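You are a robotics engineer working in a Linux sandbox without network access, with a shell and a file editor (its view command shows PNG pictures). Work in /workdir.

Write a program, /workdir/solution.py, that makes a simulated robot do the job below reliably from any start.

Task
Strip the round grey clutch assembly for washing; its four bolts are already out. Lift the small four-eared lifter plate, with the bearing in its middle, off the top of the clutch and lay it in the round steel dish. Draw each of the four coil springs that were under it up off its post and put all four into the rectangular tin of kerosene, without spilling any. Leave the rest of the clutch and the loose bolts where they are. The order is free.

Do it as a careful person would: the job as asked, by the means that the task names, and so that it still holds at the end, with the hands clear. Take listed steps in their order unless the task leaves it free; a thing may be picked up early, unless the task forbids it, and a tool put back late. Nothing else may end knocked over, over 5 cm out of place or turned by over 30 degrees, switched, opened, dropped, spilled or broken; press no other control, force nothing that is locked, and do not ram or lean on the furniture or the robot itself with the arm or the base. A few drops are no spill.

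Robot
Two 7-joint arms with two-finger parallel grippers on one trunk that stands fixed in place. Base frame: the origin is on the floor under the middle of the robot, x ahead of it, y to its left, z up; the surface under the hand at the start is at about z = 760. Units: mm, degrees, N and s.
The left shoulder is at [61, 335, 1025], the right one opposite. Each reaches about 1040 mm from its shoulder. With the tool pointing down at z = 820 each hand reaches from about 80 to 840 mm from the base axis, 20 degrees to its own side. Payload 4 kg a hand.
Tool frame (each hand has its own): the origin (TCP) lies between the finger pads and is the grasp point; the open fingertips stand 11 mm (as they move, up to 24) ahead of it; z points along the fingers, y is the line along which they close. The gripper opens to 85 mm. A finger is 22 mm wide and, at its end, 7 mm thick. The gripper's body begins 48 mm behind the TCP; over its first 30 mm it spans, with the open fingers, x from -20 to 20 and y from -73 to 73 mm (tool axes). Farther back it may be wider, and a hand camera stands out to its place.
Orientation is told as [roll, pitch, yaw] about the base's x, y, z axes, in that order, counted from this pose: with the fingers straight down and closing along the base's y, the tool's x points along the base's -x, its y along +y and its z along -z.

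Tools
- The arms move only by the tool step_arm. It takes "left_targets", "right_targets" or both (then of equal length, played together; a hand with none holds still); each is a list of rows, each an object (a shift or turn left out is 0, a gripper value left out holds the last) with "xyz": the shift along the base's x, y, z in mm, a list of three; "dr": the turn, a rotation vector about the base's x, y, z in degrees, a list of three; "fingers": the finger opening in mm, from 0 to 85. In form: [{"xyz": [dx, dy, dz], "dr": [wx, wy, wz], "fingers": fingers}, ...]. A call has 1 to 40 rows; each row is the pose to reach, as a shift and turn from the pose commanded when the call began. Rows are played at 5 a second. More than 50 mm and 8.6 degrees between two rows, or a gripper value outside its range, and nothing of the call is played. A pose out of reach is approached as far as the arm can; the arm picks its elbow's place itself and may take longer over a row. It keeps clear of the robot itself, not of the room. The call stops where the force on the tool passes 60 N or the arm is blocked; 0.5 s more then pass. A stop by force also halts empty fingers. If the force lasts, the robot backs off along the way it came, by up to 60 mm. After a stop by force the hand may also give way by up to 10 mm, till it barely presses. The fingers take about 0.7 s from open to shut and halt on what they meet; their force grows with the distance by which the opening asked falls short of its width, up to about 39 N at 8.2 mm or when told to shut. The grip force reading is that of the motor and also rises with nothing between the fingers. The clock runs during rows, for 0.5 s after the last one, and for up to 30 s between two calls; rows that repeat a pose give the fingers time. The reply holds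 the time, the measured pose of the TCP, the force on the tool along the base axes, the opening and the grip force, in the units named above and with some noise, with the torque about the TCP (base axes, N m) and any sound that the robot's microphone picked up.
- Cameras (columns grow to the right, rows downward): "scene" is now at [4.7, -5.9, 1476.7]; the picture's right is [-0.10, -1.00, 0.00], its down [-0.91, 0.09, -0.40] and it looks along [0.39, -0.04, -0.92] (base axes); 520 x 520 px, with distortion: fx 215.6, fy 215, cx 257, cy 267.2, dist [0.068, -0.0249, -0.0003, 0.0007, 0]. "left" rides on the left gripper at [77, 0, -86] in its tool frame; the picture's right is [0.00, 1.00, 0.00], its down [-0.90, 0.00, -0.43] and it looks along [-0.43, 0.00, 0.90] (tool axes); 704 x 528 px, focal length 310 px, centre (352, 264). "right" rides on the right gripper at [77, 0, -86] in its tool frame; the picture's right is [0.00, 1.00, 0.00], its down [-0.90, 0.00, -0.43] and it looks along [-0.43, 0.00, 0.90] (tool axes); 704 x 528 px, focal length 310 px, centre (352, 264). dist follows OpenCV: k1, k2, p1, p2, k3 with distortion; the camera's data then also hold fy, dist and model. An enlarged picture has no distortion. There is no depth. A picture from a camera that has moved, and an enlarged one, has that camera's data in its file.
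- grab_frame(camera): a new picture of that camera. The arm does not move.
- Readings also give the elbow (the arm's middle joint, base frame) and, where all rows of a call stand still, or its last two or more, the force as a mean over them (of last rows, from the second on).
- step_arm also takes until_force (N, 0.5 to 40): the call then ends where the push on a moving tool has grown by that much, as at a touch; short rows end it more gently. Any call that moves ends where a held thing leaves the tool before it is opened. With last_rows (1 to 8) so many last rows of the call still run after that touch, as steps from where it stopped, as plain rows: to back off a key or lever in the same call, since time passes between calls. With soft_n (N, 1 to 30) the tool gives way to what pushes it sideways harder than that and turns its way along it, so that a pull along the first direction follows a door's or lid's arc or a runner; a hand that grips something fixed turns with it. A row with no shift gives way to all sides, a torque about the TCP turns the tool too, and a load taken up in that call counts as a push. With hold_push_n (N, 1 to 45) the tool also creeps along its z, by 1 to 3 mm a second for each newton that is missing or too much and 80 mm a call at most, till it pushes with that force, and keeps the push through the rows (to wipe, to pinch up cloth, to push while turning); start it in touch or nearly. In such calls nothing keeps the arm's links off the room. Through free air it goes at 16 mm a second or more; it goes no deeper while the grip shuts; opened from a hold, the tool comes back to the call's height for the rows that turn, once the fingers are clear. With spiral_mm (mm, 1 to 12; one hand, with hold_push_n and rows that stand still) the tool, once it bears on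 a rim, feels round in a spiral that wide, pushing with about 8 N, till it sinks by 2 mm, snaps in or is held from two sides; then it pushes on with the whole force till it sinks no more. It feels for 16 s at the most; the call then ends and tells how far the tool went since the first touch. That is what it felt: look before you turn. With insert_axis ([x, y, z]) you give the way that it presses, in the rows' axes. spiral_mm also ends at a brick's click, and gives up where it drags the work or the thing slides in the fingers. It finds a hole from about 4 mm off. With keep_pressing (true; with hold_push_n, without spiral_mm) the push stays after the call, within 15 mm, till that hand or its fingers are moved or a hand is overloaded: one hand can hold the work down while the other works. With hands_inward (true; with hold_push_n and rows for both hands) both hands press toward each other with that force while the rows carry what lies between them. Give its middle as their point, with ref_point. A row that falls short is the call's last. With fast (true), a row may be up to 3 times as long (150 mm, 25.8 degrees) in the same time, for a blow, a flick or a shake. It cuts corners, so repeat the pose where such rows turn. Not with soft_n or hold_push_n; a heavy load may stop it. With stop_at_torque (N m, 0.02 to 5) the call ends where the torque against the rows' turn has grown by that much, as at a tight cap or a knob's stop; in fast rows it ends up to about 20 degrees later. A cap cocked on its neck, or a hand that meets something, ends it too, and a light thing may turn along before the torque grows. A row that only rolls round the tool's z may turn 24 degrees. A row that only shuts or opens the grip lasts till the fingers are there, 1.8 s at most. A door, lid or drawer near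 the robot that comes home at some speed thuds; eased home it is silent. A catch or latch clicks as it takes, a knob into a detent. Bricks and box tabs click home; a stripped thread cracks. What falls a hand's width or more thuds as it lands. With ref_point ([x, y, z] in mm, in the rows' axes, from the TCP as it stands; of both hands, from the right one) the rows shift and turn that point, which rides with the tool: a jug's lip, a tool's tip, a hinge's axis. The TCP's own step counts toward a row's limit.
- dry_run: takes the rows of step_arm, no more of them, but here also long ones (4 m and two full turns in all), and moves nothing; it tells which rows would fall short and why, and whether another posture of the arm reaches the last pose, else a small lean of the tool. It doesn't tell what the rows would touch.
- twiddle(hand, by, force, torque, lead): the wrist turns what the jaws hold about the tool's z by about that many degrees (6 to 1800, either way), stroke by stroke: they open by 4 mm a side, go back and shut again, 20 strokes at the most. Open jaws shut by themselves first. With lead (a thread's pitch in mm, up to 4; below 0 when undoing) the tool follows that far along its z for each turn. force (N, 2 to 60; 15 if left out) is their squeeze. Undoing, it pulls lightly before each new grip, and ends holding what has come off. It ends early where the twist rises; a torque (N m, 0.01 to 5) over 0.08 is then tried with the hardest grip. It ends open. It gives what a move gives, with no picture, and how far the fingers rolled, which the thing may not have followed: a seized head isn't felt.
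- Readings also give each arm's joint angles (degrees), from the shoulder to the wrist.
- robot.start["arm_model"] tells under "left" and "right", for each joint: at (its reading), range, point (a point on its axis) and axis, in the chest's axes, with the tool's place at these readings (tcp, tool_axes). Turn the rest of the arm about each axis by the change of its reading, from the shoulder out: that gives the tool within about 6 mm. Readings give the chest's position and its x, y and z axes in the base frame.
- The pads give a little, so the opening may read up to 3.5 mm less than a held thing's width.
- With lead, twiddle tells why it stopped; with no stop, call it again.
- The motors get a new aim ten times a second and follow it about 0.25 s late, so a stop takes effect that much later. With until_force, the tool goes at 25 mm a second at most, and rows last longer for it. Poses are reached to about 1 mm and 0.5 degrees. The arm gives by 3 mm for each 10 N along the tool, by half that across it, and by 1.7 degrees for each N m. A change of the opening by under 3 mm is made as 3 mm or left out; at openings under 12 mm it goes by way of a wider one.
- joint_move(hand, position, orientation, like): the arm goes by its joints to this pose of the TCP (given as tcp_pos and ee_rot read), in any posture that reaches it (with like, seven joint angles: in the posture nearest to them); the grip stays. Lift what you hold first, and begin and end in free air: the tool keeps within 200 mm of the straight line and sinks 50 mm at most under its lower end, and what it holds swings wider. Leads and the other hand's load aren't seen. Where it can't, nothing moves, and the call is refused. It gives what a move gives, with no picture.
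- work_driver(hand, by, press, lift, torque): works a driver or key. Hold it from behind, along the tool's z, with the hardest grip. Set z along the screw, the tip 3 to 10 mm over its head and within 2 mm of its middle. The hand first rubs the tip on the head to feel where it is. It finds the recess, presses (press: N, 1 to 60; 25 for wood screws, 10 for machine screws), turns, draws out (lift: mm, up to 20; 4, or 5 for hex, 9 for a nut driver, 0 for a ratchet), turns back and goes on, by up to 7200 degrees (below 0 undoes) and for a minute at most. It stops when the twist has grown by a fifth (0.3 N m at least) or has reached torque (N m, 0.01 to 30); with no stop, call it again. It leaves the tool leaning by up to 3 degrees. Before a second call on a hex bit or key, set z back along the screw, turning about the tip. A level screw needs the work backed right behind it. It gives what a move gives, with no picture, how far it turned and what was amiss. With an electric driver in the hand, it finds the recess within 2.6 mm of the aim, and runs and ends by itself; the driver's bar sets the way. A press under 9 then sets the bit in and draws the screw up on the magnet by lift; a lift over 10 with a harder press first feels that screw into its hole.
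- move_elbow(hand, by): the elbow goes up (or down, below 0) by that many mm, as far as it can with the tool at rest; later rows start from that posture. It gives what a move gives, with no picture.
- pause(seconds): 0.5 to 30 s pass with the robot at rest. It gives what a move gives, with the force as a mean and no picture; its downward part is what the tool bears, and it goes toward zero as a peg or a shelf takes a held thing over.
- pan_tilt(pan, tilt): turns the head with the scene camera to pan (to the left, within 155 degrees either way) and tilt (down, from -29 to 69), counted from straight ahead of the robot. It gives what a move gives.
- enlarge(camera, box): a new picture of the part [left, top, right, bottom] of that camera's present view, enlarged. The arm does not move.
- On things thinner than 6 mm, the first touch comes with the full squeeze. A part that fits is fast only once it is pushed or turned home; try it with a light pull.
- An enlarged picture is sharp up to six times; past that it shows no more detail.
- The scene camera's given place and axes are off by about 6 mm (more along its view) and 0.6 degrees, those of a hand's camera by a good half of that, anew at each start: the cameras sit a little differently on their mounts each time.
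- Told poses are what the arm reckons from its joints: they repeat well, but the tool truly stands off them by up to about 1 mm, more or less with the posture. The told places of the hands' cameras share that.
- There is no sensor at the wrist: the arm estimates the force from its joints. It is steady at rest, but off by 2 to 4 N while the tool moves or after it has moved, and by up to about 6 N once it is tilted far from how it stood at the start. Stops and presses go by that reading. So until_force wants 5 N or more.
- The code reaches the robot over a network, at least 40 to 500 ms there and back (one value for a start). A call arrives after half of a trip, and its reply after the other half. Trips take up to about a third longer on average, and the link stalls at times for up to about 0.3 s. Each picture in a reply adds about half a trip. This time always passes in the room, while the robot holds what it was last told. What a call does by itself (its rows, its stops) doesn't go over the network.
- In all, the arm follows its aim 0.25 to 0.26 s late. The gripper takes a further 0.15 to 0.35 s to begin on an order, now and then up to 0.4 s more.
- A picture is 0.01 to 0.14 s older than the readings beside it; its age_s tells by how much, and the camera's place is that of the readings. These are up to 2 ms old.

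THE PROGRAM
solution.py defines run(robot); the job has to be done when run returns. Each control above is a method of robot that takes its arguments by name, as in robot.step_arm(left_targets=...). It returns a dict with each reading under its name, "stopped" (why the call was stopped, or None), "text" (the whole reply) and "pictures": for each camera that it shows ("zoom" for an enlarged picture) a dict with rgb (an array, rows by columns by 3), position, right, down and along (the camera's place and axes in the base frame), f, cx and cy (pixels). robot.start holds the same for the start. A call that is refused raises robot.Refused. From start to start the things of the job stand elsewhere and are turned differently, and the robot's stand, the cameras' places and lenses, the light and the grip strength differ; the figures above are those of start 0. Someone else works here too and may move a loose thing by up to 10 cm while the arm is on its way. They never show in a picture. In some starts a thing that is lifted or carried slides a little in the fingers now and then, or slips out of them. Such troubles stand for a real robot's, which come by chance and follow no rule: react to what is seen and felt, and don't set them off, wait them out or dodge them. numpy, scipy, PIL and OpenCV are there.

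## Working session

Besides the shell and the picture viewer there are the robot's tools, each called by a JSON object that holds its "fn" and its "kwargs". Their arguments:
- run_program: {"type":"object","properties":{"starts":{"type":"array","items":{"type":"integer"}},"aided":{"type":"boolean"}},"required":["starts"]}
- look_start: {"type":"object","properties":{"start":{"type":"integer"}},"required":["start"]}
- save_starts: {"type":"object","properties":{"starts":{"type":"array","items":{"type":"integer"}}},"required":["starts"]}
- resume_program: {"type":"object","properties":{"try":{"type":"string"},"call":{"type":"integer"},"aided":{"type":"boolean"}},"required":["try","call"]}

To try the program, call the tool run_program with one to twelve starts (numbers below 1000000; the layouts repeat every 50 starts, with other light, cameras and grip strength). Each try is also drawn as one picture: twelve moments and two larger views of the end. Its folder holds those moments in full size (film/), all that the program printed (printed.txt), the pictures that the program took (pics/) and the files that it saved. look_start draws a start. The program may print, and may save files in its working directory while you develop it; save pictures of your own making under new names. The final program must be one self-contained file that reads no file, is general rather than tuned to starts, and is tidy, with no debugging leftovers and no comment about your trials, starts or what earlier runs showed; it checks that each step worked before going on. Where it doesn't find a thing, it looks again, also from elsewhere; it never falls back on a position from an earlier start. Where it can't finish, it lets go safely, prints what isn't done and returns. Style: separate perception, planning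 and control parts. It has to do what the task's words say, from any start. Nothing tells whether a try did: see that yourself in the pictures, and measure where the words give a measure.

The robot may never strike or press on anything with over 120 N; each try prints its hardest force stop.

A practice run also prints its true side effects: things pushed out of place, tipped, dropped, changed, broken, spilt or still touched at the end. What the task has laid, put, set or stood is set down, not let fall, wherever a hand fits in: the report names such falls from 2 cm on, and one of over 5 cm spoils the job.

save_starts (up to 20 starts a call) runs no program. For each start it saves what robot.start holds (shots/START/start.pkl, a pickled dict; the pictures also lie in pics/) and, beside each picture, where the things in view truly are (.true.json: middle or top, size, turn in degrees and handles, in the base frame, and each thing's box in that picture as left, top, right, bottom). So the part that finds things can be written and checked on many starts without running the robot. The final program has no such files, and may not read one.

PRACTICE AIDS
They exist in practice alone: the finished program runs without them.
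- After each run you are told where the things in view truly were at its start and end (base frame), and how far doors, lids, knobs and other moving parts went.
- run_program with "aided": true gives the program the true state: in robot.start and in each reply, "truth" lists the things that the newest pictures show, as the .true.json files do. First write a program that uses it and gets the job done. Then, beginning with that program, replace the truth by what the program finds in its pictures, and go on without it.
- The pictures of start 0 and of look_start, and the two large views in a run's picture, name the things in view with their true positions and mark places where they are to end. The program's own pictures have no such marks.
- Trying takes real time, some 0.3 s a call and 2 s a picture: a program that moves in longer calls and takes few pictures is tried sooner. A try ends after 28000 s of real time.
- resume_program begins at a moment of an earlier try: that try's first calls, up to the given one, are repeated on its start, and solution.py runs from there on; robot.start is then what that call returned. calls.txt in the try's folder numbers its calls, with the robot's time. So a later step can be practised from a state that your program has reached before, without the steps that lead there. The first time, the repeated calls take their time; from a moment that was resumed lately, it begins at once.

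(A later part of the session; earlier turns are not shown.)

{"fn": "run_program", "kwargs": {"starts": [0,1,2,3,4,5], "aided": true}}

```text
start 0: the program ran to its end; ended at 165 s after 124 calls; force stops 0; side effects: none; picture: runs/004_start0/film.png
truly, at the start (base frame, mm): clutch lifter plate middle [600.0, -1.0, 804.0], turned -90.0 degrees; parts dish top [596.0, -445.0, 774.0], turned 0.0 degrees; worn clutch spring middle [618.0, -19.0, 785.0], turned -90.0 degrees; kerosene wash tin middle [455.0, 219.0, 797.0], turned -12.0 degrees; worn clutch spring middle [618.0, 18.0, 785.0], turned -90.0 degrees; worn clutch spring middle [582.0, 18.0, 785.0], turned -90.0 degrees; worn clutch spring middle [582.0, -19.0, 785.0], turned -90.0 degrees; lifter bearing ring middle [600.0, 0.0, 804.0], turned to 0.0 degrees (shut 0.0, open 360.0); ribbed clutch hub middle [600.0, 0.0, 778.0], turned -90.0 degrees; clutch pressure plate middle [600.0, 0.0, 780.0], turned -90.0 degrees; steel parts dish middle [596.0, -445.0, 781.0], turned 0.0 degrees; clutch bolt middle [740.0, -119.0, 771.0], turned -90.0 degrees
truly, at the end (base frame, mm): clutch lifter plate middle [596.0, -446.0, 778.0], turned -90.0 degrees; parts dish top [596.0, -445.0, 774.0], turned 0.0 degrees; kerosene wash tin middle [455.0, 219.0, 797.0], turned -12.0 degrees; lifter bearing ring middle [596.0, -445.0, 778.0], turned to -0.0 degrees (shut 0.0, open 360.0); steel parts dish middle [596.0, -445.0, 781.0], turned 0.0 degrees; ribbed clutch hub middle [600.0, 0.0, 778.0], turned -90.0 degrees; clutch pressure plate middle [600.0, 0.0, 780.0], turned -90.0 degrees; clutch bolt middle [740.0, -119.0, 771.0], turned -90.0 degrees; clutch bolt middle [778.0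, -164.0, 765.0], turned -5.0 degrees
truly, parts that move: lifter bearing ring turns from 0 (shut) to 360 (open) degrees: 0 at the start, 0 to 0 on the way, -0 at the end; main bearing ring turns from 0 (shut) to 360 (open) degrees: 0 at the start, 0 to 0 on the way, 0 at the end; connecting rod turns from 0 (shut) to 360 (open) degrees: 0 at the start, 0 to 0 on the way, 0 at the end; lower bearing ring turns from 0 (shut) to 360 (open) degrees: 0 at the start, 0 to 0 on the way, 0 at the end
-0.1, 135.0] F [0.0, -1.6, -1.1] w 29.4 0.0 []
grip 141.3 [581.8, -17.8, 816.1] [-0.3, -0.1, 135.0] F [-0.1, -1.6, -1.0] w 15.7 38.4 []
go 143.7 [581.4, -18.1, 851.7] [-0.3, -0.1, 135.0] F [0.5, -0.2, -1.6] w 15.7 38.5 []
    drawn [(' plate', [596.0, -446.0, 778.0], -90.0, 0), ('sh tin', [455.0, 219.0, 797.0], -12.0, 0), ('spring', [581.0, -18.0, 821.0], -104.0, 1), (' plate', [600.0, 0.0, 780.0], -90.0, 0), ('s dish', [596.0, -445.0, 781.0], 0.0, 0)]
go 145.1 [581.9, -18.2, 900.6] [0.4, -0.1, 135.0] F [-0.5, -1.9, -2.2] w 15.7 38.9 []
go 148.3 [426.1, 247.2, 960.1] [0.0, -0.1, 135.0] F [0.3, -1.8, -0.7] w 15.7 39.0 []
    tin [(' plate', [596.0, -446.0, 778.0], -90.0, 0), ('sh tin', [455.0, 219.0, 797.0], -12.0, 0), ('spring', [426.0, 247.0, 929.0], -104.0, 1), ('s dish', [596.0, -445.0, 781.0], 0.0, 0), (' plate', [600.0, 0.0, 780.0], -90.0, 0)]
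go 149.8 [484.0, 235.5, 893.9] [0.0, 0.1, 134.9] F [-1.4, -0.5, -0.4] w 15.7 39.0 []
    tinlow [(' plate', [596.0, -446.0, 778.0], -90.0, 0), ('sh tin', [455.0, 219.0, 797.0], -12.0, 0), ('spring', [484.0, 235.0, 864.0], -104.0, 1), (' plate', [600.0, 0.0, 780.0], -90.0, 0), ('s dish', [596.0, -445.0, 781.0], 0.0, 0)]
go 150.9 [484.7, 235.5, 896.0] [-0.1, 0.2, 134.9] F [-2.0, -0.2, -1.1] w 15.7 39.1 []
go 152.5 [483.6, 235.1, 821.4] [0.1, 0.0, 135.2] F [0.1, -0.5, -0.4] w 15.7 38.3 []
go 155.6 [483.9, 235.2, 809.0] [0.1, 0.0, 135.3] F [-0.3, -1.4, -0.4] w 15.7 38.3 ["stopped in row 12 (left hand): the force on the tool changed by as much as was asked; the commanded pose now lies on the row's line, as far along as t"]
grip 157.2 [484.0, 235.2, 809.0] [0.1, 0.0, 135.3] F [-0.1, -1.4, -0.8] w 29.4 0.1 []
go 158.8 [484.0, 235.6, 900.3] [-0.1, 0.2, 134.8] F [-0.7, -0.5, -1.3] w 29.4 0.2 []
    released [(' plate', [596.0, -446.0, 778.0], -90.0, 0), ('sh tin', [455.0, 219.0, 797.0], -12.0, 0), (' plate', [600.0, 0.0, 780.0], -90.0, 0), ('s dish', [596.0, -445.0, 781.0], 0.0, 0)]
go 162.1 [620.4, 20.6, 899.4] [0.0, -0.5, 44.9] F [-1.5, -1.5, -1.4] w 85.1 0.0 []
    endclutch [(' plate', [596.0, -446.0, 778.0], -90.0, 0), ('sh tin', [455.0, 219.0, 797.0], -12.0, 0), (' plate', [600.0, 0.0, 780.0], -90.0, 0), ('s dish', [596.0, -445.0, 781.0], 0.0, 0)]
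go 165.1 [490.9, 254.3, 960.0] [0.0, 0.2, 45.0] F [0.5, -1.4, -0.6] w 85.1 0.0 []
    endtin [(' plate', [596.0, -446.0, 778.0], -90.0, 0), ('sh tin', [455.0, 219.0, 797.0], -12.0, 0), ('s dish', [596.0, -445.0, 781.0], 0.0, 0), (' plate', [600.0, 0.0, 780.0], -90.0, 0)]

start 1: the program ran to its end; ended at 187 s after 124 calls; force stops 0; side effects: none; picture: runs/004_start1/film.png
truly, at the start (base frame, mm): clutch lifter plate middle [650.0, -51.0, 804.0], turned -90.0 degrees; parts dish top [747.0, -420.0, 774.0], turned -141.0 degrees; worn clutch spring middle [668.0, -68.0, 785.0], turned -90.0 degrees; kerosene wash tin middle [618.0, 293.0, 797.0], turned 150.0 degrees; worn clutch spring middle [632.0, -68.0, 785.0], turned -90.0 degrees; lifter bearing ring middle [650.0, -50.0, 804.0], turned to 0.0 degrees (shut 0.0, open 360.0); ribbed clutch hub middle [650.0, -50.0, 778.0], turned -90.0 degrees; clutch pressure plate middle [650.0, -50.0, 780.0], turned -90.0 degrees
truly, at the end (base frame, mm): clutch lifter plate middle [747.0, -422.0, 778.0], turned -89.0 degrees; parts dish top [747.0, -420.0, 774.0], turned -141.0 degrees; kerosene wash tin middle [618.0, 293.0, 797.0], turned 150.0 degrees; lifter bearing ring middle [747.0, -421.0, 778.0], turned to -0.0 degrees (shut 0.0, open 360.0); steel parts dish middle [747.0, -420.0, 781.0], turned -141.0 degrees; ribbed clutch hub middle [649.0, -49.0, 778.0], turned -89.0 degrees; cylinder head middle [1017.0, 193.0, 806.0], turned -93.0 degrees; clutch pressure plate middle [649.0, -49.0, 780.0], turned -89.0 degrees; clutch bolt middle [790.0, -169.0, 771.0], turned -90.0 degrees
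truly, parts that move: lifter bearing ring turns from 0 (shut) to 360 (open) degrees: 0 at the start, 0 to 0 on the way, -0 at the end; main bearing ring turns from 0 (shut) to 360 (open) degrees: 0 at the start, 0 to 0 on the way, 0 at the end; connecting rod turns from 0 (shut) to 360 (open) degrees: 0 at the start, 0 to 0 on the way, 0 at the end
135.0] F [-0.5, 0.5, 0.2] w 30.0 0.2 []
grip 160.5 [630.5, -67.2, 816.2] [-0.3, 0.3, 135.0] F [-0.5, 0.5, 0.3] w 15.6 22.8 []
go 163.0 [630.5, -67.0, 852.9] [0.0, 0.0, 135.0] F [0.5, 0.3, -0.3] w 15.6 23.0 []
    drawn [(' plate', [747.0, -422.0, 778.0], -89.0, 0), ('sh tin', [618.0, 293.0, 797.0], 150.0, 0), ('spring', [631.0, -68.0, 821.0], -104.0, 0), (' plate', [649.0, -49.0, 780.0], -89.0, 0), ('s dish', [747.0, -420.0, 781.0], -141.0, 0)]
go 164.7 [630.4, -67.1, 899.4] [0.0, -0.1, 135.0] F [-0.8, 1.0, 0.7] w 15.6 22.5 []
go 168.6 [589.5, 320.7, 960.2] [0.1, 0.0, 135.0] F [0.3, -0.1, 0.6] w 15.6 22.6 []
    tin [(' plate', [747.0, -422.0, 778.0], -89.0, 0), ('sh tin', [618.0, 293.0, 797.0], 150.0, 0), ('spring', [590.0, 320.0, 929.0], -104.0, 0), ('s dish', [747.0, -420.0, 781.0], -141.0, 0), (' plate', [649.0, -49.0, 780.0], -89.0, 0)]
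go 170.4 [585.8, 286.8, 895.0] [0.0, 0.0, 135.0] F [-0.5, 0.1, 0.6] w 15.6 22.8 []
    tinlow [(' plate', [747.0, -422.0, 778.0], -89.0, 0), ('sh tin', [618.0, 293.0, 797.0], 150.0, 0), ('spring', [586.0, 286.0, 864.0], -104.0, 0), (' plate', [649.0, -49.0, 780.0], -89.0, 0), ('s dish', [747.0, -420.0, 781.0], -141.0, 0)]
go 171.7 [585.7, 286.5, 894.6] [0.0, -0.1, 135.0] F [-0.5, 0.0, 0.6] w 15.6 22.8 []
go 173.4 [584.1, 286.1, 822.0] [-0.2, 0.1, 135.0] F [-0.3, 0.2, 0.4] w 15.6 22.6 []
go 176.5 [585.1, 286.2, 809.2] [-0.2, 0.1, 135.0] F [0.5, 0.4, 1.2] w 15.6 22.7 ["stopped in row 12 (left hand): the force on the tool changed by as much as was asked; the commanded pose now lies on the row's line, as far along as t"]
grip 178.0 [585.1, 286.2, 809.2] [-0.2, 0.1, 135.0] F [0.6, 0.3, 0.7] w 30.0 0.0 []
go 179.8 [585.0, 286.5, 900.3] [0.0, 0.0, 135.1] F [0.5, 0.5, 0.4] w 30.0 0.0 []
    released [(' plate', [747.0, -422.0, 778.0], -89.0, 0), ('sh tin', [618.0, 293.0, 797.0], 150.0, 0), (' plate', [649.0, -49.0, 780.0], -89.0, 0), ('s dish', [747.0, -420.0, 781.0], -141.0, 0)]
go 183.4 [670.8, -27.4, 898.6] [0.2, 0.1, 45.0] F [0.0, 0.8, 1.1] w 85.2 0.1 []
    endclutch [(' plate', [747.0, -422.0, 778.0], -89.0, 0), ('sh tin', [618.0, 293.0, 797.0], 150.0, 0), (' plate', [649.0, -49.0, 780.0], -89.0, 0), ('s dish', [747.0, -420.0, 781.0], -141.0, 0)]
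go 186.6 [652.5, 327.7, 960.7] [-0.1, 0.3, 45.1] F [-0.4, -0.8, -0.1] w 85.2 0.1 []
    endtin [(' plate', [747.0, -422.0, 778.0], -89.0, 0), ('sh tin', [618.0, 293.0, 797.0], 150.0, 0), ('s dish', [747.0, -420.0, 781.0], -141.0, 0), (' plate', [649.0, -49.0, 780.0], -89.0, 0)]

start 2: the program crashed; ended at 4 s after 4 calls; force stops 0; side effects: none; picture: runs/004_start2/film.png
truly, at the start (base frame, mm): clutch lifter plate middle [650.0, -1.0, 804.0], turned -90.0 degrees; parts dish top [667.0, -313.0, 774.0], turned 146.0 degrees; worn clutch spring middle [668.0, -19.0, 785.0], turned -90.0 degrees; kerosene wash tin middle [589.0, 334.0, 797.0], turned -22.0 degrees; worn clutch spring middle [668.0, 18.0, 785.0], turned -90.0 degrees; worn clutch spring middle [632.0, 18.0, 785.0], turned -90.0 degrees; worn clutch spring middle [632.0, -19.0, 785.0], turned -90.0 degrees; lifter bearing ring middle [650.0, 0.0, 804.0], turned to 0.0 degrees (shut 0.0, open 360.0); ribbed clutch hub middle [650.0, 0.0, 778.0], turned -90.0 degrees; clutch pressure plate middle [650.0, 0.0, 780.0], turned -90.0 degrees; steel parts dish middle [667.0, -313.0, 781.0], turned 146.0 degrees
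truly, at the end (base frame, mm): clutch lifter plate middle [650.0, -1.0, 804.0], turned -90.0 degrees; parts dish top [667.0, -313.0, 774.0], turned 146.0 degrees; worn clutch spring middle [668.0, -19.0, 785.0], turned -90.0 degrees; kerosene wash tin middle [589.0, 334.0, 797.0], turned -22.0 degrees; worn clutch spring middle [668.0, 18.0, 785.0], turned -90.0 degrees; worn clutch spring middle [632.0, 18.0, 785.0], turned -90.0 degrees; worn clutch spring middle [632.0, -19.0, 785.0], turned -90.0 degrees; steel parts dish middle [667.0, -313.0, 781.0], turned 146.0 degrees; lifter bearing ring middle [650.0, 0.0, 804.0], turned to 0.0 degrees (shut 0.0, open 360.0); ribbed clutch hub middle [650.0, 0.0, 778.0], turned -90.0 degrees; clutch bolt middle [790.0, -119.0, 771.0], turned -90.0 degrees
truly, parts that move: lifter bearing ring turns from 0 (shut) to 360 (open) degrees: 0 at the start, 0 to 0 on the way, 0 at the end
go 1.8 [540.2, 300.7, 1099.8] [-0.1, 0.0, 0.0] F [-0.3, -0.6, 2.5] w 85.2 0.1 []
go 3.7 [539.9, -279.9, 1099.9] [0.1, 0.1, -0.1] F [0.9, 0.7, -2.2] w 85.2 0.0 []
    survey [(' plate', [650.0, -1.0, 804.0], -90.0, 0), ('spring', [668.0, -19.0, 785.0], -90.0, 0), ('sh tin', [589.0, 334.0, 797.0], -22.0, 0), ('spring', [668.0, 18.0, 785.0], -90.0, 0), ('spring', [632.0, 18.0, 785.0], -90.0, 0), ('spring', [632.0, -19.0, 785.0], -90.0, 0), ('s dish', [667.0, -313.0, 781.0], 146.0, 0)]
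    survey [(' plate', [650.0, -1.0, 804.0], -90.0, 0), ('spring', [668.0, -19.0, 785.0], -90.0, 0), ('sh tin', [589.0, 334.0, 797.0], -22.0, 0), ('spring', [668.0, 18.0, 785.0], -90.0, 0), ('spring', [632.0, 18.0, 785.0], -90.0, 0), ('spring', [632.0, -19.0, 785.0], -90.0, 0), ('s dish', [667.0, -313.0, 781.0], 146.0, 0)]
Traceback (most recent call last):
  File "solution.py", line 44, in run
    c=np.array(K['clutch pressure plate']['centre']);c[2]=0
               ~^^^^^^^^^^^^^^^^^^^^^^^^^
KeyError: 'clutch pressure plate'

start 3: the program ran to its end; ended at 167 s after 124 calls; force stops 0; side effects: none; picture: runs/004_start3/film.png
truly, at the start (base frame, mm): clutch lifter plate middle [650.0, 49.0, 804.0], turned -90.0 degrees; parts dish top [593.0, -316.0, 774.0], turned 113.0 degrees; kerosene wash tin middle [615.0, 320.0, 797.0], turned 74.0 degrees; worn clutch spring middle [668.0, 68.0, 785.0], turned -90.0 degrees; worn clutch spring middle [632.0, 68.0, 785.0], turned -90.0 degrees; worn clutch spring middle [632.0, 31.0, 785.0], turned -90.0 degrees; lifter bearing ring middle [650.0, 50.0, 804.0], turned to 0.0 degrees (shut 0.0, open 360.0); ribbed clutch hub middle [650.0, 50.0, 778.0], turned -90.0 degrees; steel parts dish middle [593.0, -316.0, 781.0], turned 113.0 degrees; clutch pressure plate middle [650.0, 50.0, 780.0], turned -90.0 degrees
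truly, at the end (base frame, mm): clutch lifter plate middle [593.0, -318.0, 778.0], turned -90.0 degrees; parts dish top [593.0, -316.0, 774.0], turned 113.0 degrees; kerosene wash tin middle [615.0, 320.0, 797.0], turned 74.0 degrees; lifter bearing ring middle [593.0, -317.0, 778.0], turned to -0.0 degrees (shut 0.0, open 360.0); steel parts dish middle [593.0, -316.0, 781.0], turned 113.0 degrees; ribbed clutch hub middle [650.0, 50.0, 778.0], turned -90.0 degrees; clutch pressure plate middle [650.0, 50.0, 780.0], turned -90.0 degrees; cylinder head middle [1017.0, 293.0, 806.0], turned -93.0 degrees
truly, parts that move: lifter bearing ring turns from 0 (shut) to 360 (open) degrees: 0 at the start, 0 to 0 on the way, -0 at the end; main bearing ring turns from 0 (shut) to 360 (open) degrees: 0 at the start, 0 to 0 on the way, 0 at the end; connecting rod turns from 0 (shut) to 360 (open) degrees: 0 at the start, 0 to 0 on the way, 0 at the end
, 0.0, 135.1] F [0.8, -1.2, 0.0] w 30.2 0.1 []
grip 142.0 [630.9, 30.9, 816.0] [-0.1, 0.0, 135.1] F [0.9, -1.0, 0.3] w 17.3 41.5 []
go 144.4 [631.6, 31.7, 852.3] [-0.1, 0.0, 135.1] F [-0.4, -0.1, -1.5] w 17.3 41.8 []
    drawn [(' plate', [593.0, -318.0, 778.0], -90.0, 0), ('sh tin', [615.0, 320.0, 797.0], 74.0, 0), ('spring', [632.0, 31.0, 822.0], -91.0, 1), (' plate', [650.0, 50.0, 780.0], -90.0, 0), ('s dish', [593.0, -316.0, 781.0], 113.0, 0)]
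go 145.9 [631.0, 31.6, 900.1] [0.2, -0.1, 134.6] F [-0.2, -1.0, 0.0] w 17.3 42.2 []
go 149.3 [587.2, 347.2, 960.5] [0.2, 0.1, 135.0] F [-0.4, -0.9, -0.8] w 17.3 42.1 []
    tin [(' plate', [593.0, -318.0, 778.0], -90.0, 0), ('sh tin', [615.0, 320.0, 797.0], 74.0, 0), ('spring', [587.0, 348.0, 929.0], -91.0, 1), ('s dish', [593.0, -316.0, 781.0], 113.0, 0), (' plate', [650.0, 50.0, 780.0], -90.0, 0)]
go 150.8 [600.3, 351.6, 894.1] [0.0, 0.1, 135.1] F [-0.4, -0.3, -0.9] w 17.3 42.3 []
    tinlow [(' plate', [593.0, -318.0, 778.0], -90.0, 0), ('sh tin', [615.0, 320.0, 797.0], 74.0, 0), ('spring', [601.0, 351.0, 864.0], -91.0, 1), ('s dish', [593.0, -316.0, 781.0], 113.0, 0), (' plate', [650.0, 50.0, 780.0], -90.0, 0)]
go 151.8 [601.4, 349.4, 895.4] [0.0, 0.1, 135.1] F [0.4, -0.9, -0.5] w 17.3 41.9 []
go 153.4 [599.8, 350.1, 821.3] [0.0, 0.1, 135.1] F [-0.7, -2.1, -0.1] w 17.3 41.4 []
go 156.5 [601.0, 350.1, 808.9] [-0.3, -0.3, 135.1] F [-0.3, -0.7, 0.2] w 17.3 41.8 ["stopped in row 12 (left hand): the force on the tool changed by as much as was asked; the commanded pose now lies on the row's line, as far along as t"]
grip 157.9 [601.0, 350.1, 808.9] [-0.3, -0.3, 135.1] F [-0.1, -0.7, -0.2] w 29.9 0.1 []
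go 159.5 [599.8, 350.4, 899.5] [0.0, 0.1, 135.1] F [-0.4, -1.2, 0.4] w 29.9 0.0 []
    released [(' plate', [593.0, -318.0, 778.0], -90.0, 0), ('sh tin', [615.0, 320.0, 797.0], 74.0, 0), ('s dish', [593.0, -316.0, 781.0], 113.0, 0), (' plate', [650.0, 50.0, 780.0], -90.0, 0)]
go 163.5 [672.5, 72.1, 901.8] [0.3, 0.1, 44.7] F [0.1, -0.6, -0.7] w 85.3 0.0 []
    endclutch [(' plate', [593.0, -318.0, 778.0], -90.0, 0), ('sh tin', [615.0, 320.0, 797.0], 74.0, 0), (' plate', [650.0, 50.0, 780.0], -90.0, 0), ('s dish', [593.0, -316.0, 781.0], 113.0, 0)]
go 166.7 [650.1, 353.4, 959.5] [-0.2, -0.1, 45.1] F [0.2, 0.0, -0.1] w 85.3 0.1 []
    endtin [(' plate', [593.0, -318.0, 778.0], -90.0, 0), ('sh tin', [615.0, 320.0, 797.0], 74.0, 0), ('s dish', [593.0, -316.0, 781.0], 113.0, 0), (' plate', [650.0, 50.0, 780.0], -90.0, 0)]

start 4: the program ran to its end; ended at 176 s after 124 calls; force stops 0; side effects: none; picture: runs/004_start4/film.png
truly, at the start (base frame, mm): clutch lifter plate middle [550.0, 49.0, 804.0], turned -90.0 degrees; parts dish top [653.0, -257.0, 774.0], turned -130.0 degrees; worn clutch spring middle [568.0, 31.0, 785.0], turned -90.0 degrees; kerosene wash tin middle [596.0, 307.0, 797.0], turned 176.0 degrees; worn clutch spring middle [568.0, 68.0, 785.0], turned -90.0 degrees; worn clutch spring middle [532.0, 68.0, 785.0], turned -90.0 degrees; worn clutch spring middle [532.0, 32.0, 785.0], turned -90.0 degrees; lifter bearing ring middle [550.0, 50.0, 804.0], turned to 0.0 degrees (shut 0.0, open 360.0); ribbed clutch hub middle [550.0, 50.0, 778.0], turned -90.0 degrees; clutch pressure plate middle [550.0, 50.0, 780.0], turned -90.0 degrees; clutch bolt middle [690.0, -69.0, 771.0], turned -90.0 degrees; steel parts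 dish middle [653.0, -257.0, 781.0], turned -130.0 degrees
truly, at the end (base frame, mm): clutch lifter plate middle [653.0, -259.0, 778.0], turned -90.0 degrees; parts dish top [653.0, -257.0, 774.0], turned -130.0 degrees; kerosene wash tin middle [596.0, 307.0, 797.0], turned 176.0 degrees; lifter bearing ring middle [653.0, -258.0, 778.0], turned to 0.0 degrees (shut 0.0, open 360.0); cylinder head middle [917.0, 293.0, 806.0], turned -93.0 degrees; steel parts dish middle [653.0, -257.0, 781.0], turned -130.0 degrees; ribbed clutch hub middle [550.0, 50.0, 778.0], turned -90.0 degrees; clutch pressure plate middle [550.0, 50.0, 780.0], turned -90.0 degrees; main bearing ring middle [932.0, 126.0, 886.0], turned to 0.0 degrees (shut 0.0, open 360.0); crankshaft middle [932.0, 126.0, 883.0], turned -90.0 degrees; flywheel rotor middle [932.0, 126.0, 786.0], turned -90.0 degrees; connecting rod middle [941.0, 89.0, 851.0], turned to 0.0 degrees (shut 0.0, open 360.0); clutch bolt middle [690.0, -69.0, 771.0], turned -90.0 degrees; clutch bolt middle [728.0, -114.0, 765.0], turned -5.0 degrees; crumpled paper wrapper middle [1002.0, 213.0, 772.0], its own corners [[983.0, 240.0, 776.0], [982.0, 185.0, 766.0], [1018.0, 186.0, 769.0], [1020.0, 238.0, 782.0]], 66% lying open; clutch bolt middle [753.0, -114.0, 765.0], turned 57.0 degrees
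truly, parts that move: lifter bearing ring turns from 0 (shut) to 360 (open) degrees: 0 at the start, 0 to 0 on the way, 0 at the end; main bearing ring turns from 0 (shut) to 360 (open) degrees: 0 at the start, 0 to 0 on the way, 0 at the end; connecting rod turns from 0 (shut) to 360 (open) degrees: 0 at the start, 0 to 0 on the way, 0 at the end; lower bearing ring turns from 0 (shut) to 360 (open) degrees: 0 at the start, 0 to 0 on the way, 0 at the end
-1.5, 0.8, 0.2] w 29.9 0.0 []
grip 149.9 [531.7, 31.0, 815.9] [0.1, 0.2, 135.1] F [-1.6, 0.3, 0.6] w 15.7 28.3 []
go 152.4 [531.4, 30.9, 852.5] [-0.2, -0.2, 135.1] F [-1.1, 0.5, -0.7] w 15.7 28.2 []
    drawn [(' plate', [653.0, -259.0, 778.0], -90.0, 0), ('sh tin', [596.0, 307.0, 797.0], 176.0, 0), ('spring', [531.0, 32.0, 822.0], -105.0, 2), (' plate', [550.0, 50.0, 780.0], -90.0, 0), ('s dish', [653.0, -257.0, 781.0], -130.0, 0)]
go 154.0 [531.6, 31.7, 900.1] [-0.2, -0.2, 135.1] F [-0.2, -0.6, -0.9] w 15.7 27.3 []
go 157.3 [568.0, 334.9, 960.1] [0.0, 0.2, 134.6] F [-0.9, -0.6, -0.3] w 15.7 28.3 []
    tin [(' plate', [653.0, -259.0, 778.0], -90.0, 0), ('sh tin', [596.0, 307.0, 797.0], 176.0, 0), ('spring', [567.0, 337.0, 929.0], -105.0, 1), ('s dish', [653.0, -257.0, 781.0], -130.0, 0), (' plate', [550.0, 50.0, 780.0], -90.0, 0)]
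go 159.0 [568.9, 287.5, 894.8] [0.1, 0.1, 135.2] F [-0.2, 0.3, -1.2] w 15.7 27.8 []
    tinlow [(' plate', [653.0, -259.0, 778.0], -90.0, 0), ('sh tin', [596.0, 307.0, 797.0], 176.0, 0), ('spring', [568.0, 288.0, 864.0], -105.0, 1), (' plate', [550.0, 50.0, 780.0], -90.0, 0), ('s dish', [653.0, -257.0, 781.0], -130.0, 0)]
go 160.2 [570.2, 286.4, 895.0] [0.2, 0.1, 134.7] F [-0.8, -0.3, -1.0] w 15.7 28.2 []
go 161.9 [569.4, 286.8, 822.0] [-0.2, -0.2, 135.2] F [-0.5, -0.2, 0.8] w 15.7 27.9 []
go 165.0 [569.3, 287.0, 808.7] [-0.1, -0.3, 135.2] F [-0.7, -0.4, 1.2] w 15.7 27.8 ["stopped in row 12 (left hand): the force on the tool changed by as much as was asked; the commanded pose now lies on the row's line, as far along as t"]
grip 166.9 [569.3, 287.0, 808.7] [-0.1, -0.3, 135.2] F [-0.6, -0.5, 0.9] w 29.9 0.1 []
go 168.6 [569.3, 286.3, 900.2] [0.1, 0.2, 134.7] F [-0.9, 0.3, -0.7] w 29.9 0.0 []
    released [(' plate', [653.0, -259.0, 778.0], -90.0, 0), ('sh tin', [596.0, 307.0, 797.0], 176.0, 0), (' plate', [550.0, 50.0, 780.0], -90.0, 0), ('s dish', [653.0, -257.0, 781.0], -130.0, 0)]
go 172.7 [571.3, 71.5, 899.8] [-0.2, 0.3, 45.0] F [-0.3, -0.2, -0.3] w 85.3 0.0 []
    endclutch [(' plate', [653.0, -259.0, 778.0], -90.0, 0), ('sh tin', [596.0, 307.0, 797.0], 176.0, 0), (' plate', [550.0, 50.0, 780.0], -90.0, 0), ('s dish', [653.0, -257.0, 781.0], -130.0, 0)]
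go 176.1 [631.5, 341.3, 960.5] [0.2, -0.1, 44.9] F [0.7, -1.5, 1.3] w 85.3 0.1 []
    endtin [(' plate', [653.0, -259.0, 778.0], -90.0, 0), ('sh tin', [596.0, 307.0, 797.0], 176.0, 0), ('s dish', [653.0, -257.0, 781.0], -130.0, 0), (' plate', [550.0, 50.0, 780.0], -90.0, 0)]

start 5: the program ran to its end; ended at 174 s after 124 calls; force stops 0; side effects: none; picture: runs/004_start5/film.png
truly, at the start (base frame, mm): clutch lifter plate middle [600.0, -1.0, 804.0], turned -90.0 degrees; parts dish top [515.0, -155.0, 774.0], turned 2.0 degrees; worn clutch spring middle [618.0, -18.0, 785.0], turned -90.0 degrees; kerosene wash tin middle [530.0, 317.0, 797.0], turned -131.0 degrees; worn clutch spring middle [618.0, 18.0, 785.0], turned -90.0 degrees; worn clutch spring middle [582.0, 18.0, 785.0], turned -90.0 degrees; worn clutch spring middle [582.0, -18.0, 785.0], turned -90.0 degrees; steel parts dish middle [515.0, -155.0, 781.0], turned 2.0 degrees; lifter bearing ring middle [600.0, 0.0, 804.0], turned to 0.0 degrees (shut 0.0, open 360.0); ribbed clutch hub middle [600.0, 0.0, 778.0], turned -90.0 degrees; clutch pressure plate middle [600.0, 0.0, 780.0], turned -90.0 degrees; clutch bolt middle [740.0, -119.0, 771.0], turned -90.0 degrees
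truly, at the end (base frame, mm): clutch lifter plate middle [515.0, -158.0, 778.0], turned -90.0 degrees; parts dish top [515.0, -155.0, 774.0], turned 2.0 degrees; kerosene wash tin middle [530.0, 317.0, 797.0], turned -131.0 degrees; lifter bearing ring middle [515.0, -157.0, 778.0], turned to -0.0 degrees (shut 0.0, open 360.0); steel parts dish middle [515.0, -155.0, 781.0], turned 2.0 degrees; ribbed clutch hub middle [600.0, 0.0, 778.0], turned -90.0 degrees; clutch pressure plate middle [600.0, 0.0, 780.0], turned -90.0 degrees; clutch bolt middle [740.0, -119.0, 771.0], turned -90.0 degrees; clutch bolt middle [778.0, -163.0, 765.0], turned -5.0 degrees; cylinder head middle [967.0, 243.0, 806.0], turned -93.0 degrees
truly, parts that move: lifter bearing ring turns from 0 (shut) to 360 (open) degrees: 0 at the start, 0 to 0 on the way, -0 at the end; main bearing ring turns from 0 (shut) to 360 (open) degrees: 0 at the start, 0 to 0 on the way, 0 at the end; connecting rod turns from 0 (shut) to 360 (open) degrees: 0 at the start, 0 to 0 on the way, 0 at the end
104.0, 0), ('spring', [531.0, 350.0, 778.0], -75.0, 0), ('spring', [501.0, 345.0, 929.0], -106.0, 0), ('s dish', [515.0, -155.0, 781.0], 2.0, 0), (' plate', [600.0, 0.0, 780.0], -90.0, 0)]
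go 158.8 [530.7, 284.9, 894.3] [0.0, 0.0, 134.9] F [0.7, -0.9, 0.5] w 15.5 21.2 []
    tinlow [(' plate', [515.0, -158.0, 778.0], -90.0, 0), ('spring', [497.0, 314.0, 778.0], -74.0, 0), ('sh tin', [530.0, 317.0, 797.0], -131.0, 0), ('spring', [563.0, 322.0, 778.0], -104.0, 0), ('spring', [531.0, 350.0, 778.0], -75.0, 0), ('spring', [531.0, 284.0, 863.0], -106.0, 0), (' plate', [600.0, 0.0, 780.0], -90.0, 0), ('s dish', [515.0, -155.0, 781.0], 2.0, 0)]
go 160.0 [529.6, 283.2, 895.4] [0.0, 0.1, 134.9] F [0.2, 0.4, -0.5] w 15.5 21.8 []
go 161.7 [530.9, 283.6, 821.7] [0.1, 0.0, 135.4] F [-0.6, -1.4, 1.9] w 15.5 21.5 []
go 164.5 [530.3, 283.2, 809.0] [0.1, 0.0, 135.4] F [0.0, -0.9, 2.3] w 15.5 22.1 ["stopped in row 11 (left hand): the force on the tool changed by as much as was asked; the commanded pose now lies on the row's line, as far along as t"]
grip 166.0 [530.3, 283.2, 809.0] [0.1, 0.0, 135.4] F [0.1, -0.7, 2.1] w 29.9 0.0 []
go 167.7 [530.4, 284.4, 900.2] [0.1, 0.0, 134.9] F [1.9, -0.1, 0.7] w 29.9 0.0 []
    released [(' plate', [515.0, -158.0, 778.0], -90.0, 0), ('spring', [497.0, 314.0, 778.0], -74.0, 0), ('sh tin', [530.0, 317.0, 797.0], -131.0, 0), ('spring', [563.0, 322.0, 778.0], -104.0, 0), ('spring', [531.0, 350.0, 778.0], -75.0, 0), ('spring', [530.0, 283.0, 778.0], -105.0, 0), (' plate', [600.0, 0.0, 780.0], -90.0, 0), ('s dish', [515.0, -155.0, 781.0], 2.0, 0)]
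go 171.0 [620.4, 20.7, 898.7] [0.0, -0.2, 44.9] F [0.8, 0.7, 3.2] w 85.3 0.1 []
    endclutch [(' plate', [515.0, -158.0, 778.0], -90.0, 0), ('spring', [497.0, 314.0, 778.0], -74.0, 0), ('sh tin', [530.0, 317.0, 797.0], -131.0, 0), ('spring', [563.0, 322.0, 778.0], -104.0, 0), ('spring', [531.0, 350.0, 778.0], -75.0, 0), ('spring', [530.0, 283.0, 778.0], -105.0, 0), (' plate', [600.0, 0.0, 780.0], -90.0, 0), ('s dish', [515.0, -155.0, 781.0], 2.0, 0)]
go 173.8 [565.7, 352.8, 960.8] [-0.2, 0.1, 45.0] F [-0.1, -2.7, 2.7] w 85.3 0.0 []
    endtin [(' plate', [515.0, -158.0, 778.0], -90.0, 0), ('spring', [497.0, 314.0, 778.0], -74.0, 0), ('sh tin', [530.0, 317.0, 797.0], -131.0, 0), ('spring', [563.0, 322.0, 778.0], -104.0, 0), ('spring', [531.0, 350.0, 778.0], -75.0, 0), ('spring', [530.0, 283.0, 778.0], -105.0, 0), ('s dish', [515.0, -155.0, 781.0], 2.0, 0), (' plate', [600.0, 0.0, 780.0], -90.0, 0)]
```

```bash
cd /workdir; ls runs/004_start1; cat > ana.py <<'E'
import pickle,sys,numpy as np,glob
for f in sys.argv[1:]:
    L=pickle.load(open(f+'/log.pkl','rb'))
    print('==',f)
    last={}
    line=''
    for tag,h,o,p in L:
        T=p['truth'];tcp=np.array(o[h+'_tcp_pos'])
        for t in T:
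            if t['name'] in('kerosene wash tin','steel parts dish','clutch pressure plate'):
                c=np.array(t['centre'])
                if t['name'] in last and np.abs(c-last[t['name']]).max()>1.5: line+=f" [MOVED {t['name']} {last[t['name']]}->{c} before {tag}]"
                last[t['name']]=c
        if tag in('gripped','lift','lifted','dish','dishlow','down','drawn','tin','tinlow'):
            c=[t for t in T if t['name']==('clutch lifter plate' if h=='right' else 'worn clutch spring')]
            if tag in('gripped','drawn'): line+=f"\n w={o[h+'_opening']} f={o[h+'_finger_force']}"
            if c:
                t=min(c,key=lambda t:np.linalg.norm(t['centre']-tcp))
                line+=f" {tag}{np.round(t['centre']-tcp).astype(int).tolist()}t{t['tilt']}".replace(', ',',')
    print(line)
E
python3 ana.py runs/004_start{0,1,3,4,5}; grep -h "^go\|^grip" runs/004_start1/printed.txt | cut -c1-200 | head -40
```

```text
calls.txt
film
film.png
log.pkl
pics
printed.txt
solution.py
== runs/004_start0

 w=70.4 f=38.3 gripped[0,-2,-12]t0 lift[0,-2,-12]t0 lifted[0,-2,-12]t0 dish[0,-1,-12]t0 dishlow[0,-2,-12]t0 down[0,-2,-12]t0
 w=15.7 f=39.3 drawn[0,-1,-30]t0 tin[0,-1,-30]t1 tinlow[0,-1,-31]t0
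 w=15.7 f=39.4 drawn[-1,0,-30]t0 tin[-1,-1,-31]t0 tinlow[-1,0,-31]t0
 w=17.3 f=38.8 drawn[0,0,-31]t0 tin[1,-1,-31]t3 tinlow[2,-1,-31]t3
 w=15.7 f=38.5 drawn[0,0,-31]t1 tin[0,0,-31]t1 tinlow[0,0,-30]t1
== runs/004_start1

 w=70.4 f=23.1 gripped[0,-2,-12]t0 lift[0,-3,-11]t0 lifted[0,-2,-12]t0 dish[0,-4,-10]t1 dishlow[0,-2,-12]t0 down[0,-2,-11]t0
 w=15.6 f=22.7 drawn[-2,-1,-32]t1 tin[-1,-1,-31]t1 tinlow[-2,0,-31]t1
 w=15.6 f=22.7 drawn[0,0,-30]t2 tin[0,0,-30]t1 tinlow[0,0,-30]t1
 w=15.6 f=22.9 drawn[0,0,-31]t2 tin[0,1,-31]t2 tinlow[0,0,-30]t2
 w=15.6 f=23.0 drawn[0,-1,-32]t0 tin[0,-1,-31]t0 tinlow[0,-1,-31]t0
== runs/004_start3

 w=70.6 f=41.6 gripped[0,-1,-12]t0 lift[1,-2,-12]t0 lifted[0,-1,-12]t0 dish[0,-2,-12]t0 dishlow[-1,-2,-12]t0 down[0,-1,-12]t0
 w=17.3 f=41.6 drawn[0,0,-31]t1 tin[0,0,-31]t1 tinlow[0,0,-32]t1
 w=17.3 f=24.0 drawn[0,0,-32]t0 tin[0,0,-32]t1 tinlow[0,0,-31]t1
 w=17.3 f=41.4 drawn[0,0,-31]t1 tin[0,0,-31]t0 tinlow[1,0,-31]t1
 w=17.3 f=41.8 drawn[0,-1,-30]t1 tin[0,1,-32]t1 tinlow[1,-1,-30]t1
== runs/004_start4

 w=70.5 f=27.7 gripped[0,-2,-12]t0 lift[0,-1,-12]t0 lifted[0,-2,-12]t1 dish[0,-2,-12]t0 dishlow[0,-2,-13]t0 down[0,-2,-12]t0
 w=15.7 f=27.8 drawn[0,0,-31]t1 tin[0,0,-31]t1 tinlow[0,0,-31]t1
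 w=15.7 f=28.1 drawn[0,0,-31]t0 tin[0,1,-31]t0 tinlow[0,1,-31]t0
 w=17.1 f=28.3 drawn[0,0,-32]t1 tin[0,0,-31]t0 tinlow[0,0,-32]t0
 w=15.7 f=28.2 drawn[0,1,-30]t2 tin[-1,2,-31]t1 tinlow[-1,0,-31]t1
== runs/004_start5

 w=70.6 f=22.0 gripped[0,-2,-12]t0 lift[0,-2,-12]t0 lifted[0,-2,-12]t0 dish[0,-2,-13]t0 dishlow[0,-2,-12]t1 down[0,-2,-12]t1
 w=17.3 f=21.6 drawn[0,0,-30]t0 tin[0,0,-31]t0 tinlow[0,0,-30]t1
 w=17.3 f=22.4 drawn[0,0,-31]t1 tin[0,1,-31]t1 tinlow[0,1,-31]t1
 w=17.3 f=22.0 drawn[0,0,-31]t0 tin[0,0,-31]t0 tinlow[-1,0,-30]t0
 w=17.3 f=21.7 drawn[0,0,-30]t0 tin[0,1,-31]t0 tinlow[0,-1,-31]t0
go 1.7 [539.7, 300.1, 1100.0] [-0.2, 0.1, 0.0] F [-0.4, 0.6, 0.4] w 85.2 0.1 []
go 3.2 [539.8, -279.4, 1099.6] [0.2, 0.2, 0.0] F [-1.8, 0.7, -1.3] w 85.2 0.1 []
go 6.0 [685.8, -85.8, 960.8] [-0.3, -0.4, -45.1] F [-1.0, -0.4, -0.5] w 85.2 0.1 []
go 9.5 [628.5, -71.6, 869.7] [0.1, 0.3, -135.0] F [0.2, -0.7, 1.3] w 85.2 0.0 []
go 13.0 [671.3, -70.3, 870.2] [0.2, 0.0, -44.8] F [-2.7, 0.8, 0.0] w 85.2 0.1 []
go 14.5 [650.0, -50.9, 834.8] [-0.3, -0.4, -45.0] F [1.1, -1.1, -0.7] w 85.2 0.1 []
go 16.1 [649.8, -49.6, 809.7] [0.1, 0.0, -45.0] F [0.4, 0.3, -0.3] w 85.2 0.1 []
go 18.9 [650.3, -49.5, 801.9] [0.1, 0.0, -45.0] F [0.5, 0.6, 0.3] w 85.2 0.4 ["stopped in row 10 (right hand): the force on the tool changed by as much as was asked; the commanded pose now lies on the
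go 19.8 [649.6, -50.1, 815.3] [-0.2, 0.4, -45.0] F [-1.2, -0.3, -2.6] w 85.2 0.1 []
grip 21.8 [649.5, -50.5, 815.5] [-0.2, 0.4, -45.0] F [-1.1, -0.4, -2.5] w 70.4 23.1 []
go 23.7 [649.8, -50.4, 830.4] [0.1, 0.0, -45.0] F [-1.0, 1.2, -2.7] w 70.4 22.6 []
go 25.4 [649.9, -49.8, 880.1] [0.0, 0.1, -45.0] F [-1.1, 3.1, -3.5] w 70.4 23.1 []
go 30.1 [765.9, -440.5, 898.4] [0.0, -0.6, -45.0] F [1.0, 0.0, -2.6] w 70.4 22.3 []
go 32.1 [749.2, -421.2, 841.7] [-0.1, 0.4, -45.0] F [-0.1, 0.3, 0.0] w 70.4 23.1 []
go 33.4 [747.4, -420.3, 840.3] [0.2, -0.1, -45.0] F [0.3, 0.9, -0.4] w 70.4 22.3 []
go 34.7 [746.6, -419.8, 802.4] [0.2, 0.0, -45.1] F [0.1, 1.7, -0.6] w 70.4 22.3 []
go 37.9 [747.0, -420.0, 790.2] [-0.1, 0.3, -45.0] F [-0.5, -0.1, 0.7] w 70.4 22.4 ["stopped in row 12 (right hand): the force on the tool changed by as much as was asked; the commanded pose now lies o
grip 39.8 [747.0, -419.9, 790.1] [-0.1, 0.3, -45.0] F [-0.2, 0.3, 0.6] w 85.2 0.1 []
go 41.1 [746.4, -419.0, 850.0] [-0.3, -0.2, -45.0] F [-0.2, 0.8, -1.9] w 85.2 0.1 []
go 42.5 [764.9, -439.4, 897.1] [0.3, -0.1, -45.0] F [-0.1, 1.9, -0.8] w 85.2 0.0 []
go 46.2 [480.0, -330.2, 1050.3] [0.0, -0.3, -45.1] F [-1.0, -0.5, -1.0] w 85.2 0.0 []
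go 49.3 [671.9, 12.9, 971.2] [0.0, -0.2, 41.1] F [0.9, 0.7, 1.3] w 85.2 0.1 []
go 52.9 [628.8, -28.3, 870.9] [-0.1, 0.0, 134.9] F [0.9, -0.6, -0.6] w 85.2 0.0 []
go 56.4 [670.7, -29.4, 869.2] [-0.1, 0.1, 45.0] F [0.4, 0.2, 0.2] w 85.2 0.0 []
go 58.0 [632.2, -31.3, 900.5] [0.2, 0.1, 45.2] F [0.2, 0.3, 0.5] w 30.4 0.1 []
go 59.3 [631.7, -31.1, 844.4] [-0.1, -0.2, 44.7] F [0.9, -0.2, 1.4] w 30.4 0.1 []
go 61.0 [631.4, -32.0, 821.5] [0.0, -0.1, 45.2] F [-0.2, 0.2, 0.7] w 30.4 0.1 []
go 63.7 [631.3, -31.9, 814.8] [0.0, -0.1, 45.2] F [0.4, 0.4, 2.0] w 30.4 0.8 ["stopped in row 10 (left hand): the force on the tool changed by as much as was asked; the commanded pose now lies on the 
go 64.6 [632.3, -31.2, 815.9] [0.2, 0.2, 44.7] F [0.2, -0.1, 0.0] w 30.4 0.1 []
grip 66.3 [632.4, -31.4, 816.6] [0.1, 0.1, 44.7] F [0.4, -0.4, 1.3] w 15.6 22.9 []
go 68.9 [631.8, -31.8, 852.5] [0.1, 0.1, 45.2] F [-0.1, 0.4, 0.5] w 15.6 22.7 []
go 70.5 [630.7, -31.4, 899.0] [0.0, 0.1, 44.7] F [0.0, -1.0, -0.5] w 15.6 22.6 []
go 74.4 [646.8, 321.6, 961.0] [-0.1, -0.2, 45.3] F [-0.1, 0.7, -0.1] w 15.6 22.3 []
go 76.0 [650.9, 299.3, 894.3] [0.2, -0.1, 44.8] F [0.5, 0.4, 0.4] w 15.6 22.2 []
go 77.3 [651.0, 299.9, 895.8] [-0.2, 0.3, 45.3] F [0.4, -0.5, 0.4] w 15.6 23.1 []
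go 79.0 [650.8, 299.9, 821.8] [-0.2, -0.2, 45.0] F [-0.5, -0.1, 0.5] w 15.6 22.4 []
go 82.1 [650.9, 299.5, 809.7] [0.1, 0.1, 45.0] F [-0.5, 0.8, 1.0] w 15.6 22.7 ["stopped in row 12 (left hand): the force on the tool changed by as much as was asked; the commanded pose now lies on the
grip 83.7 [651.0, 299.4, 809.7] [0.1, 0.1, 45.0] F [-0.4, 0.7, 0.5] w 30.0 0.0 []
go 85.4 [650.1, 299.4, 899.9] [0.1, 0.1, 45.0] F [-0.3, 0.2, -0.1] w 30.0 0.0 []
go 88.9 [666.1, -46.4, 899.1] [-0.2, -0.2, 44.9] F [0.4, 0.1, 1.5] w 30.0 0.0 []
```

```bash
cd /workdir; grep -h "^go\|^grip" runs/004_start1/printed.txt | cut -c1-110 | sed -n 40,48p; python3 - <<'E'
import pickle,numpy as np
L=pickle.load(open('runs/004_start1/log.pkl','rb'))
from scipy.spatial.transform import Rotation as Rot
for tag,h,o,p in L:
    P=np.array(o[h+'_tcp_pos']);R=Rot.from_euler('xyz',o[h+'_ee_rot'],degrees=True)
    W=P+R.apply([0,0,309.5]);S=np.array([60,330 if h=='left' else -330,1025])
    print(tag,h,P,o[h+'_joint angles'],round(np.linalg.norm(W-S),1)) if np.linalg.norm(W-S)>715 else 0
print(L[6][2]['text'])
print(L[7][3].keys())
E
```

```text
go 88.9 [666.1, -46.4, 899.1] [-0.2, -0.2, 44.9] F [0.4, 0.1, 1.5] w 30.0 0.0 []
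go 90.9 [667.3, -67.3, 845.2] [-0.4, -0.2, 44.9] F [0.8, 0.0, 0.3] w 30.0 0.1 []
go 93.4 [668.4, -68.6, 820.7] [0.0, 0.0, 44.9] F [0.5, 1.1, 1.2] w 30.0 0.1 []
go 96.2 [670.0, -69.7, 814.8] [-0.2, 0.1, 44.9] F [0.4, 0.5, 1.4] w 30.0 0.1 ["stopped in row 10 (left hand): 
go 97.2 [668.0, -67.8, 816.0] [0.3, 0.1, 45.2] F [-0.2, -0.7, 0.8] w 30.0 0.0 []
grip 98.7 [667.8, -67.6, 815.8] [0.3, 0.1, 45.3] F [-0.3, -0.5, 0.9] w 15.6 22.8 []
go 101.8 [666.0, -66.9, 850.8] [-0.3, -0.5, 44.7] F [-0.4, -0.1, -1.2] w 15.6 22.7 []
go 103.0 [666.2, -66.7, 851.1] [-0.3, -0.3, 44.7] F [-0.2, -0.1, -1.5] w 15.6 22.6 []
go 107.5 [646.3, 322.2, 959.8] [0.1, 0.0, 45.2] F [0.6, -0.2, 0.2] w 15.6 22.6 []
cal right [685.8 -85.8 960.8] [13.4, 63.0, -46.4, 25.5, 41.1, 98.6, 103.2] 715.7
dish right [ 765.9 -440.5  898.4] [-9.3, 75.6, -46.1, 2.5, 46.1, 102.2, 142.6] 735.0
released right [ 764.9 -439.4  897.1] [-9.5, 75.6, -45.1, 2.6, 44.5, 102.3, 142.5] 734.7
cal left [671.9  12.9 971.2] [26.9, 69.0, -26.1, 2.6, 25.9, 108.5, 110.8] 734.7
cal left [670.7 -29.4 869.2] [27.5, 70.6, -21.0, 18.8, 19.6, 91.7, 100.9] 724.7
hover left [667.3 -67.3 845.2] [33.0, 79.5, -18.4, 1.5, 18.4, 98.6, 101.6] 734.9
drawn left [666.  -66.9 850.8] [33.6, 78.5, 25.0, 1.1, -24.5, 100.1, 102.2] 734.8
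hover left [666.9 -31.2 845.8] [38.3, 70.5, 42.2, 26.0, -39.6, 89.7, 24.1] 718.1
drawn left [667.3 -29.9 852.3] [38.2, 70.0, 41.4, 25.6, -38.2, 90.1, 23.4] 718.8
endclutch left [670.8 -27.4 898.6] [32.2, 70.6, 21.8, 11.5, -20.8, 98.9, 107.1] 732.1
clock: 21.8
left_tcp_pos: [540.0, 300.0, 1099.8]
left_ee_rot: [0.0, 0.0, 0.0]
left_wrist_force: [0.4, 0.0, 1.2]
left_mean force: [0.32, -0.02, 1.22]
left_ft_torque: [0.04, -0.08, -0.02]
left_opening: 85.2
left_finger_force: 0.1
left_joint angles: [-20.8, 29.1, -44.5, 65.9, 20.0, 92.3, 161.0]
left_elbow: [245.0, 407.9, 1395.1]
right_tcp_pos: [649.5, -50.5, 815.5]
right_ee_rot: [-0.2, 0.4, -45.0]
right_wrist_force: [-1.1, -0.4, -2.5]
right_mean force: [-1.11, -0.44, -2.48]
right_ft_torque: [0.16, -0.1, 0.07]
right_opening: 70.4
right_finger_force: 23.1
right_joint angles: [9.2, 67.3, -48.9, 50.9, 45.1, 77.1, 89.1]
right_elbow: [441.9, -276.0, 1191.9]
right joints allow a turn about the tool's z of: [300.0, -90.0]
chest position: [-0.1, -0.1, 1024.8]
chest axes: [[1.0, 0.0, 0.0], [0.0, 1.0, 0.0], [0.0, 0.0, 1.0]]
head pan, tilt: [-3.9, 49.3]
dict_keys(['stopped', 'text', 'taken', 'truth', 'pictures'])
```

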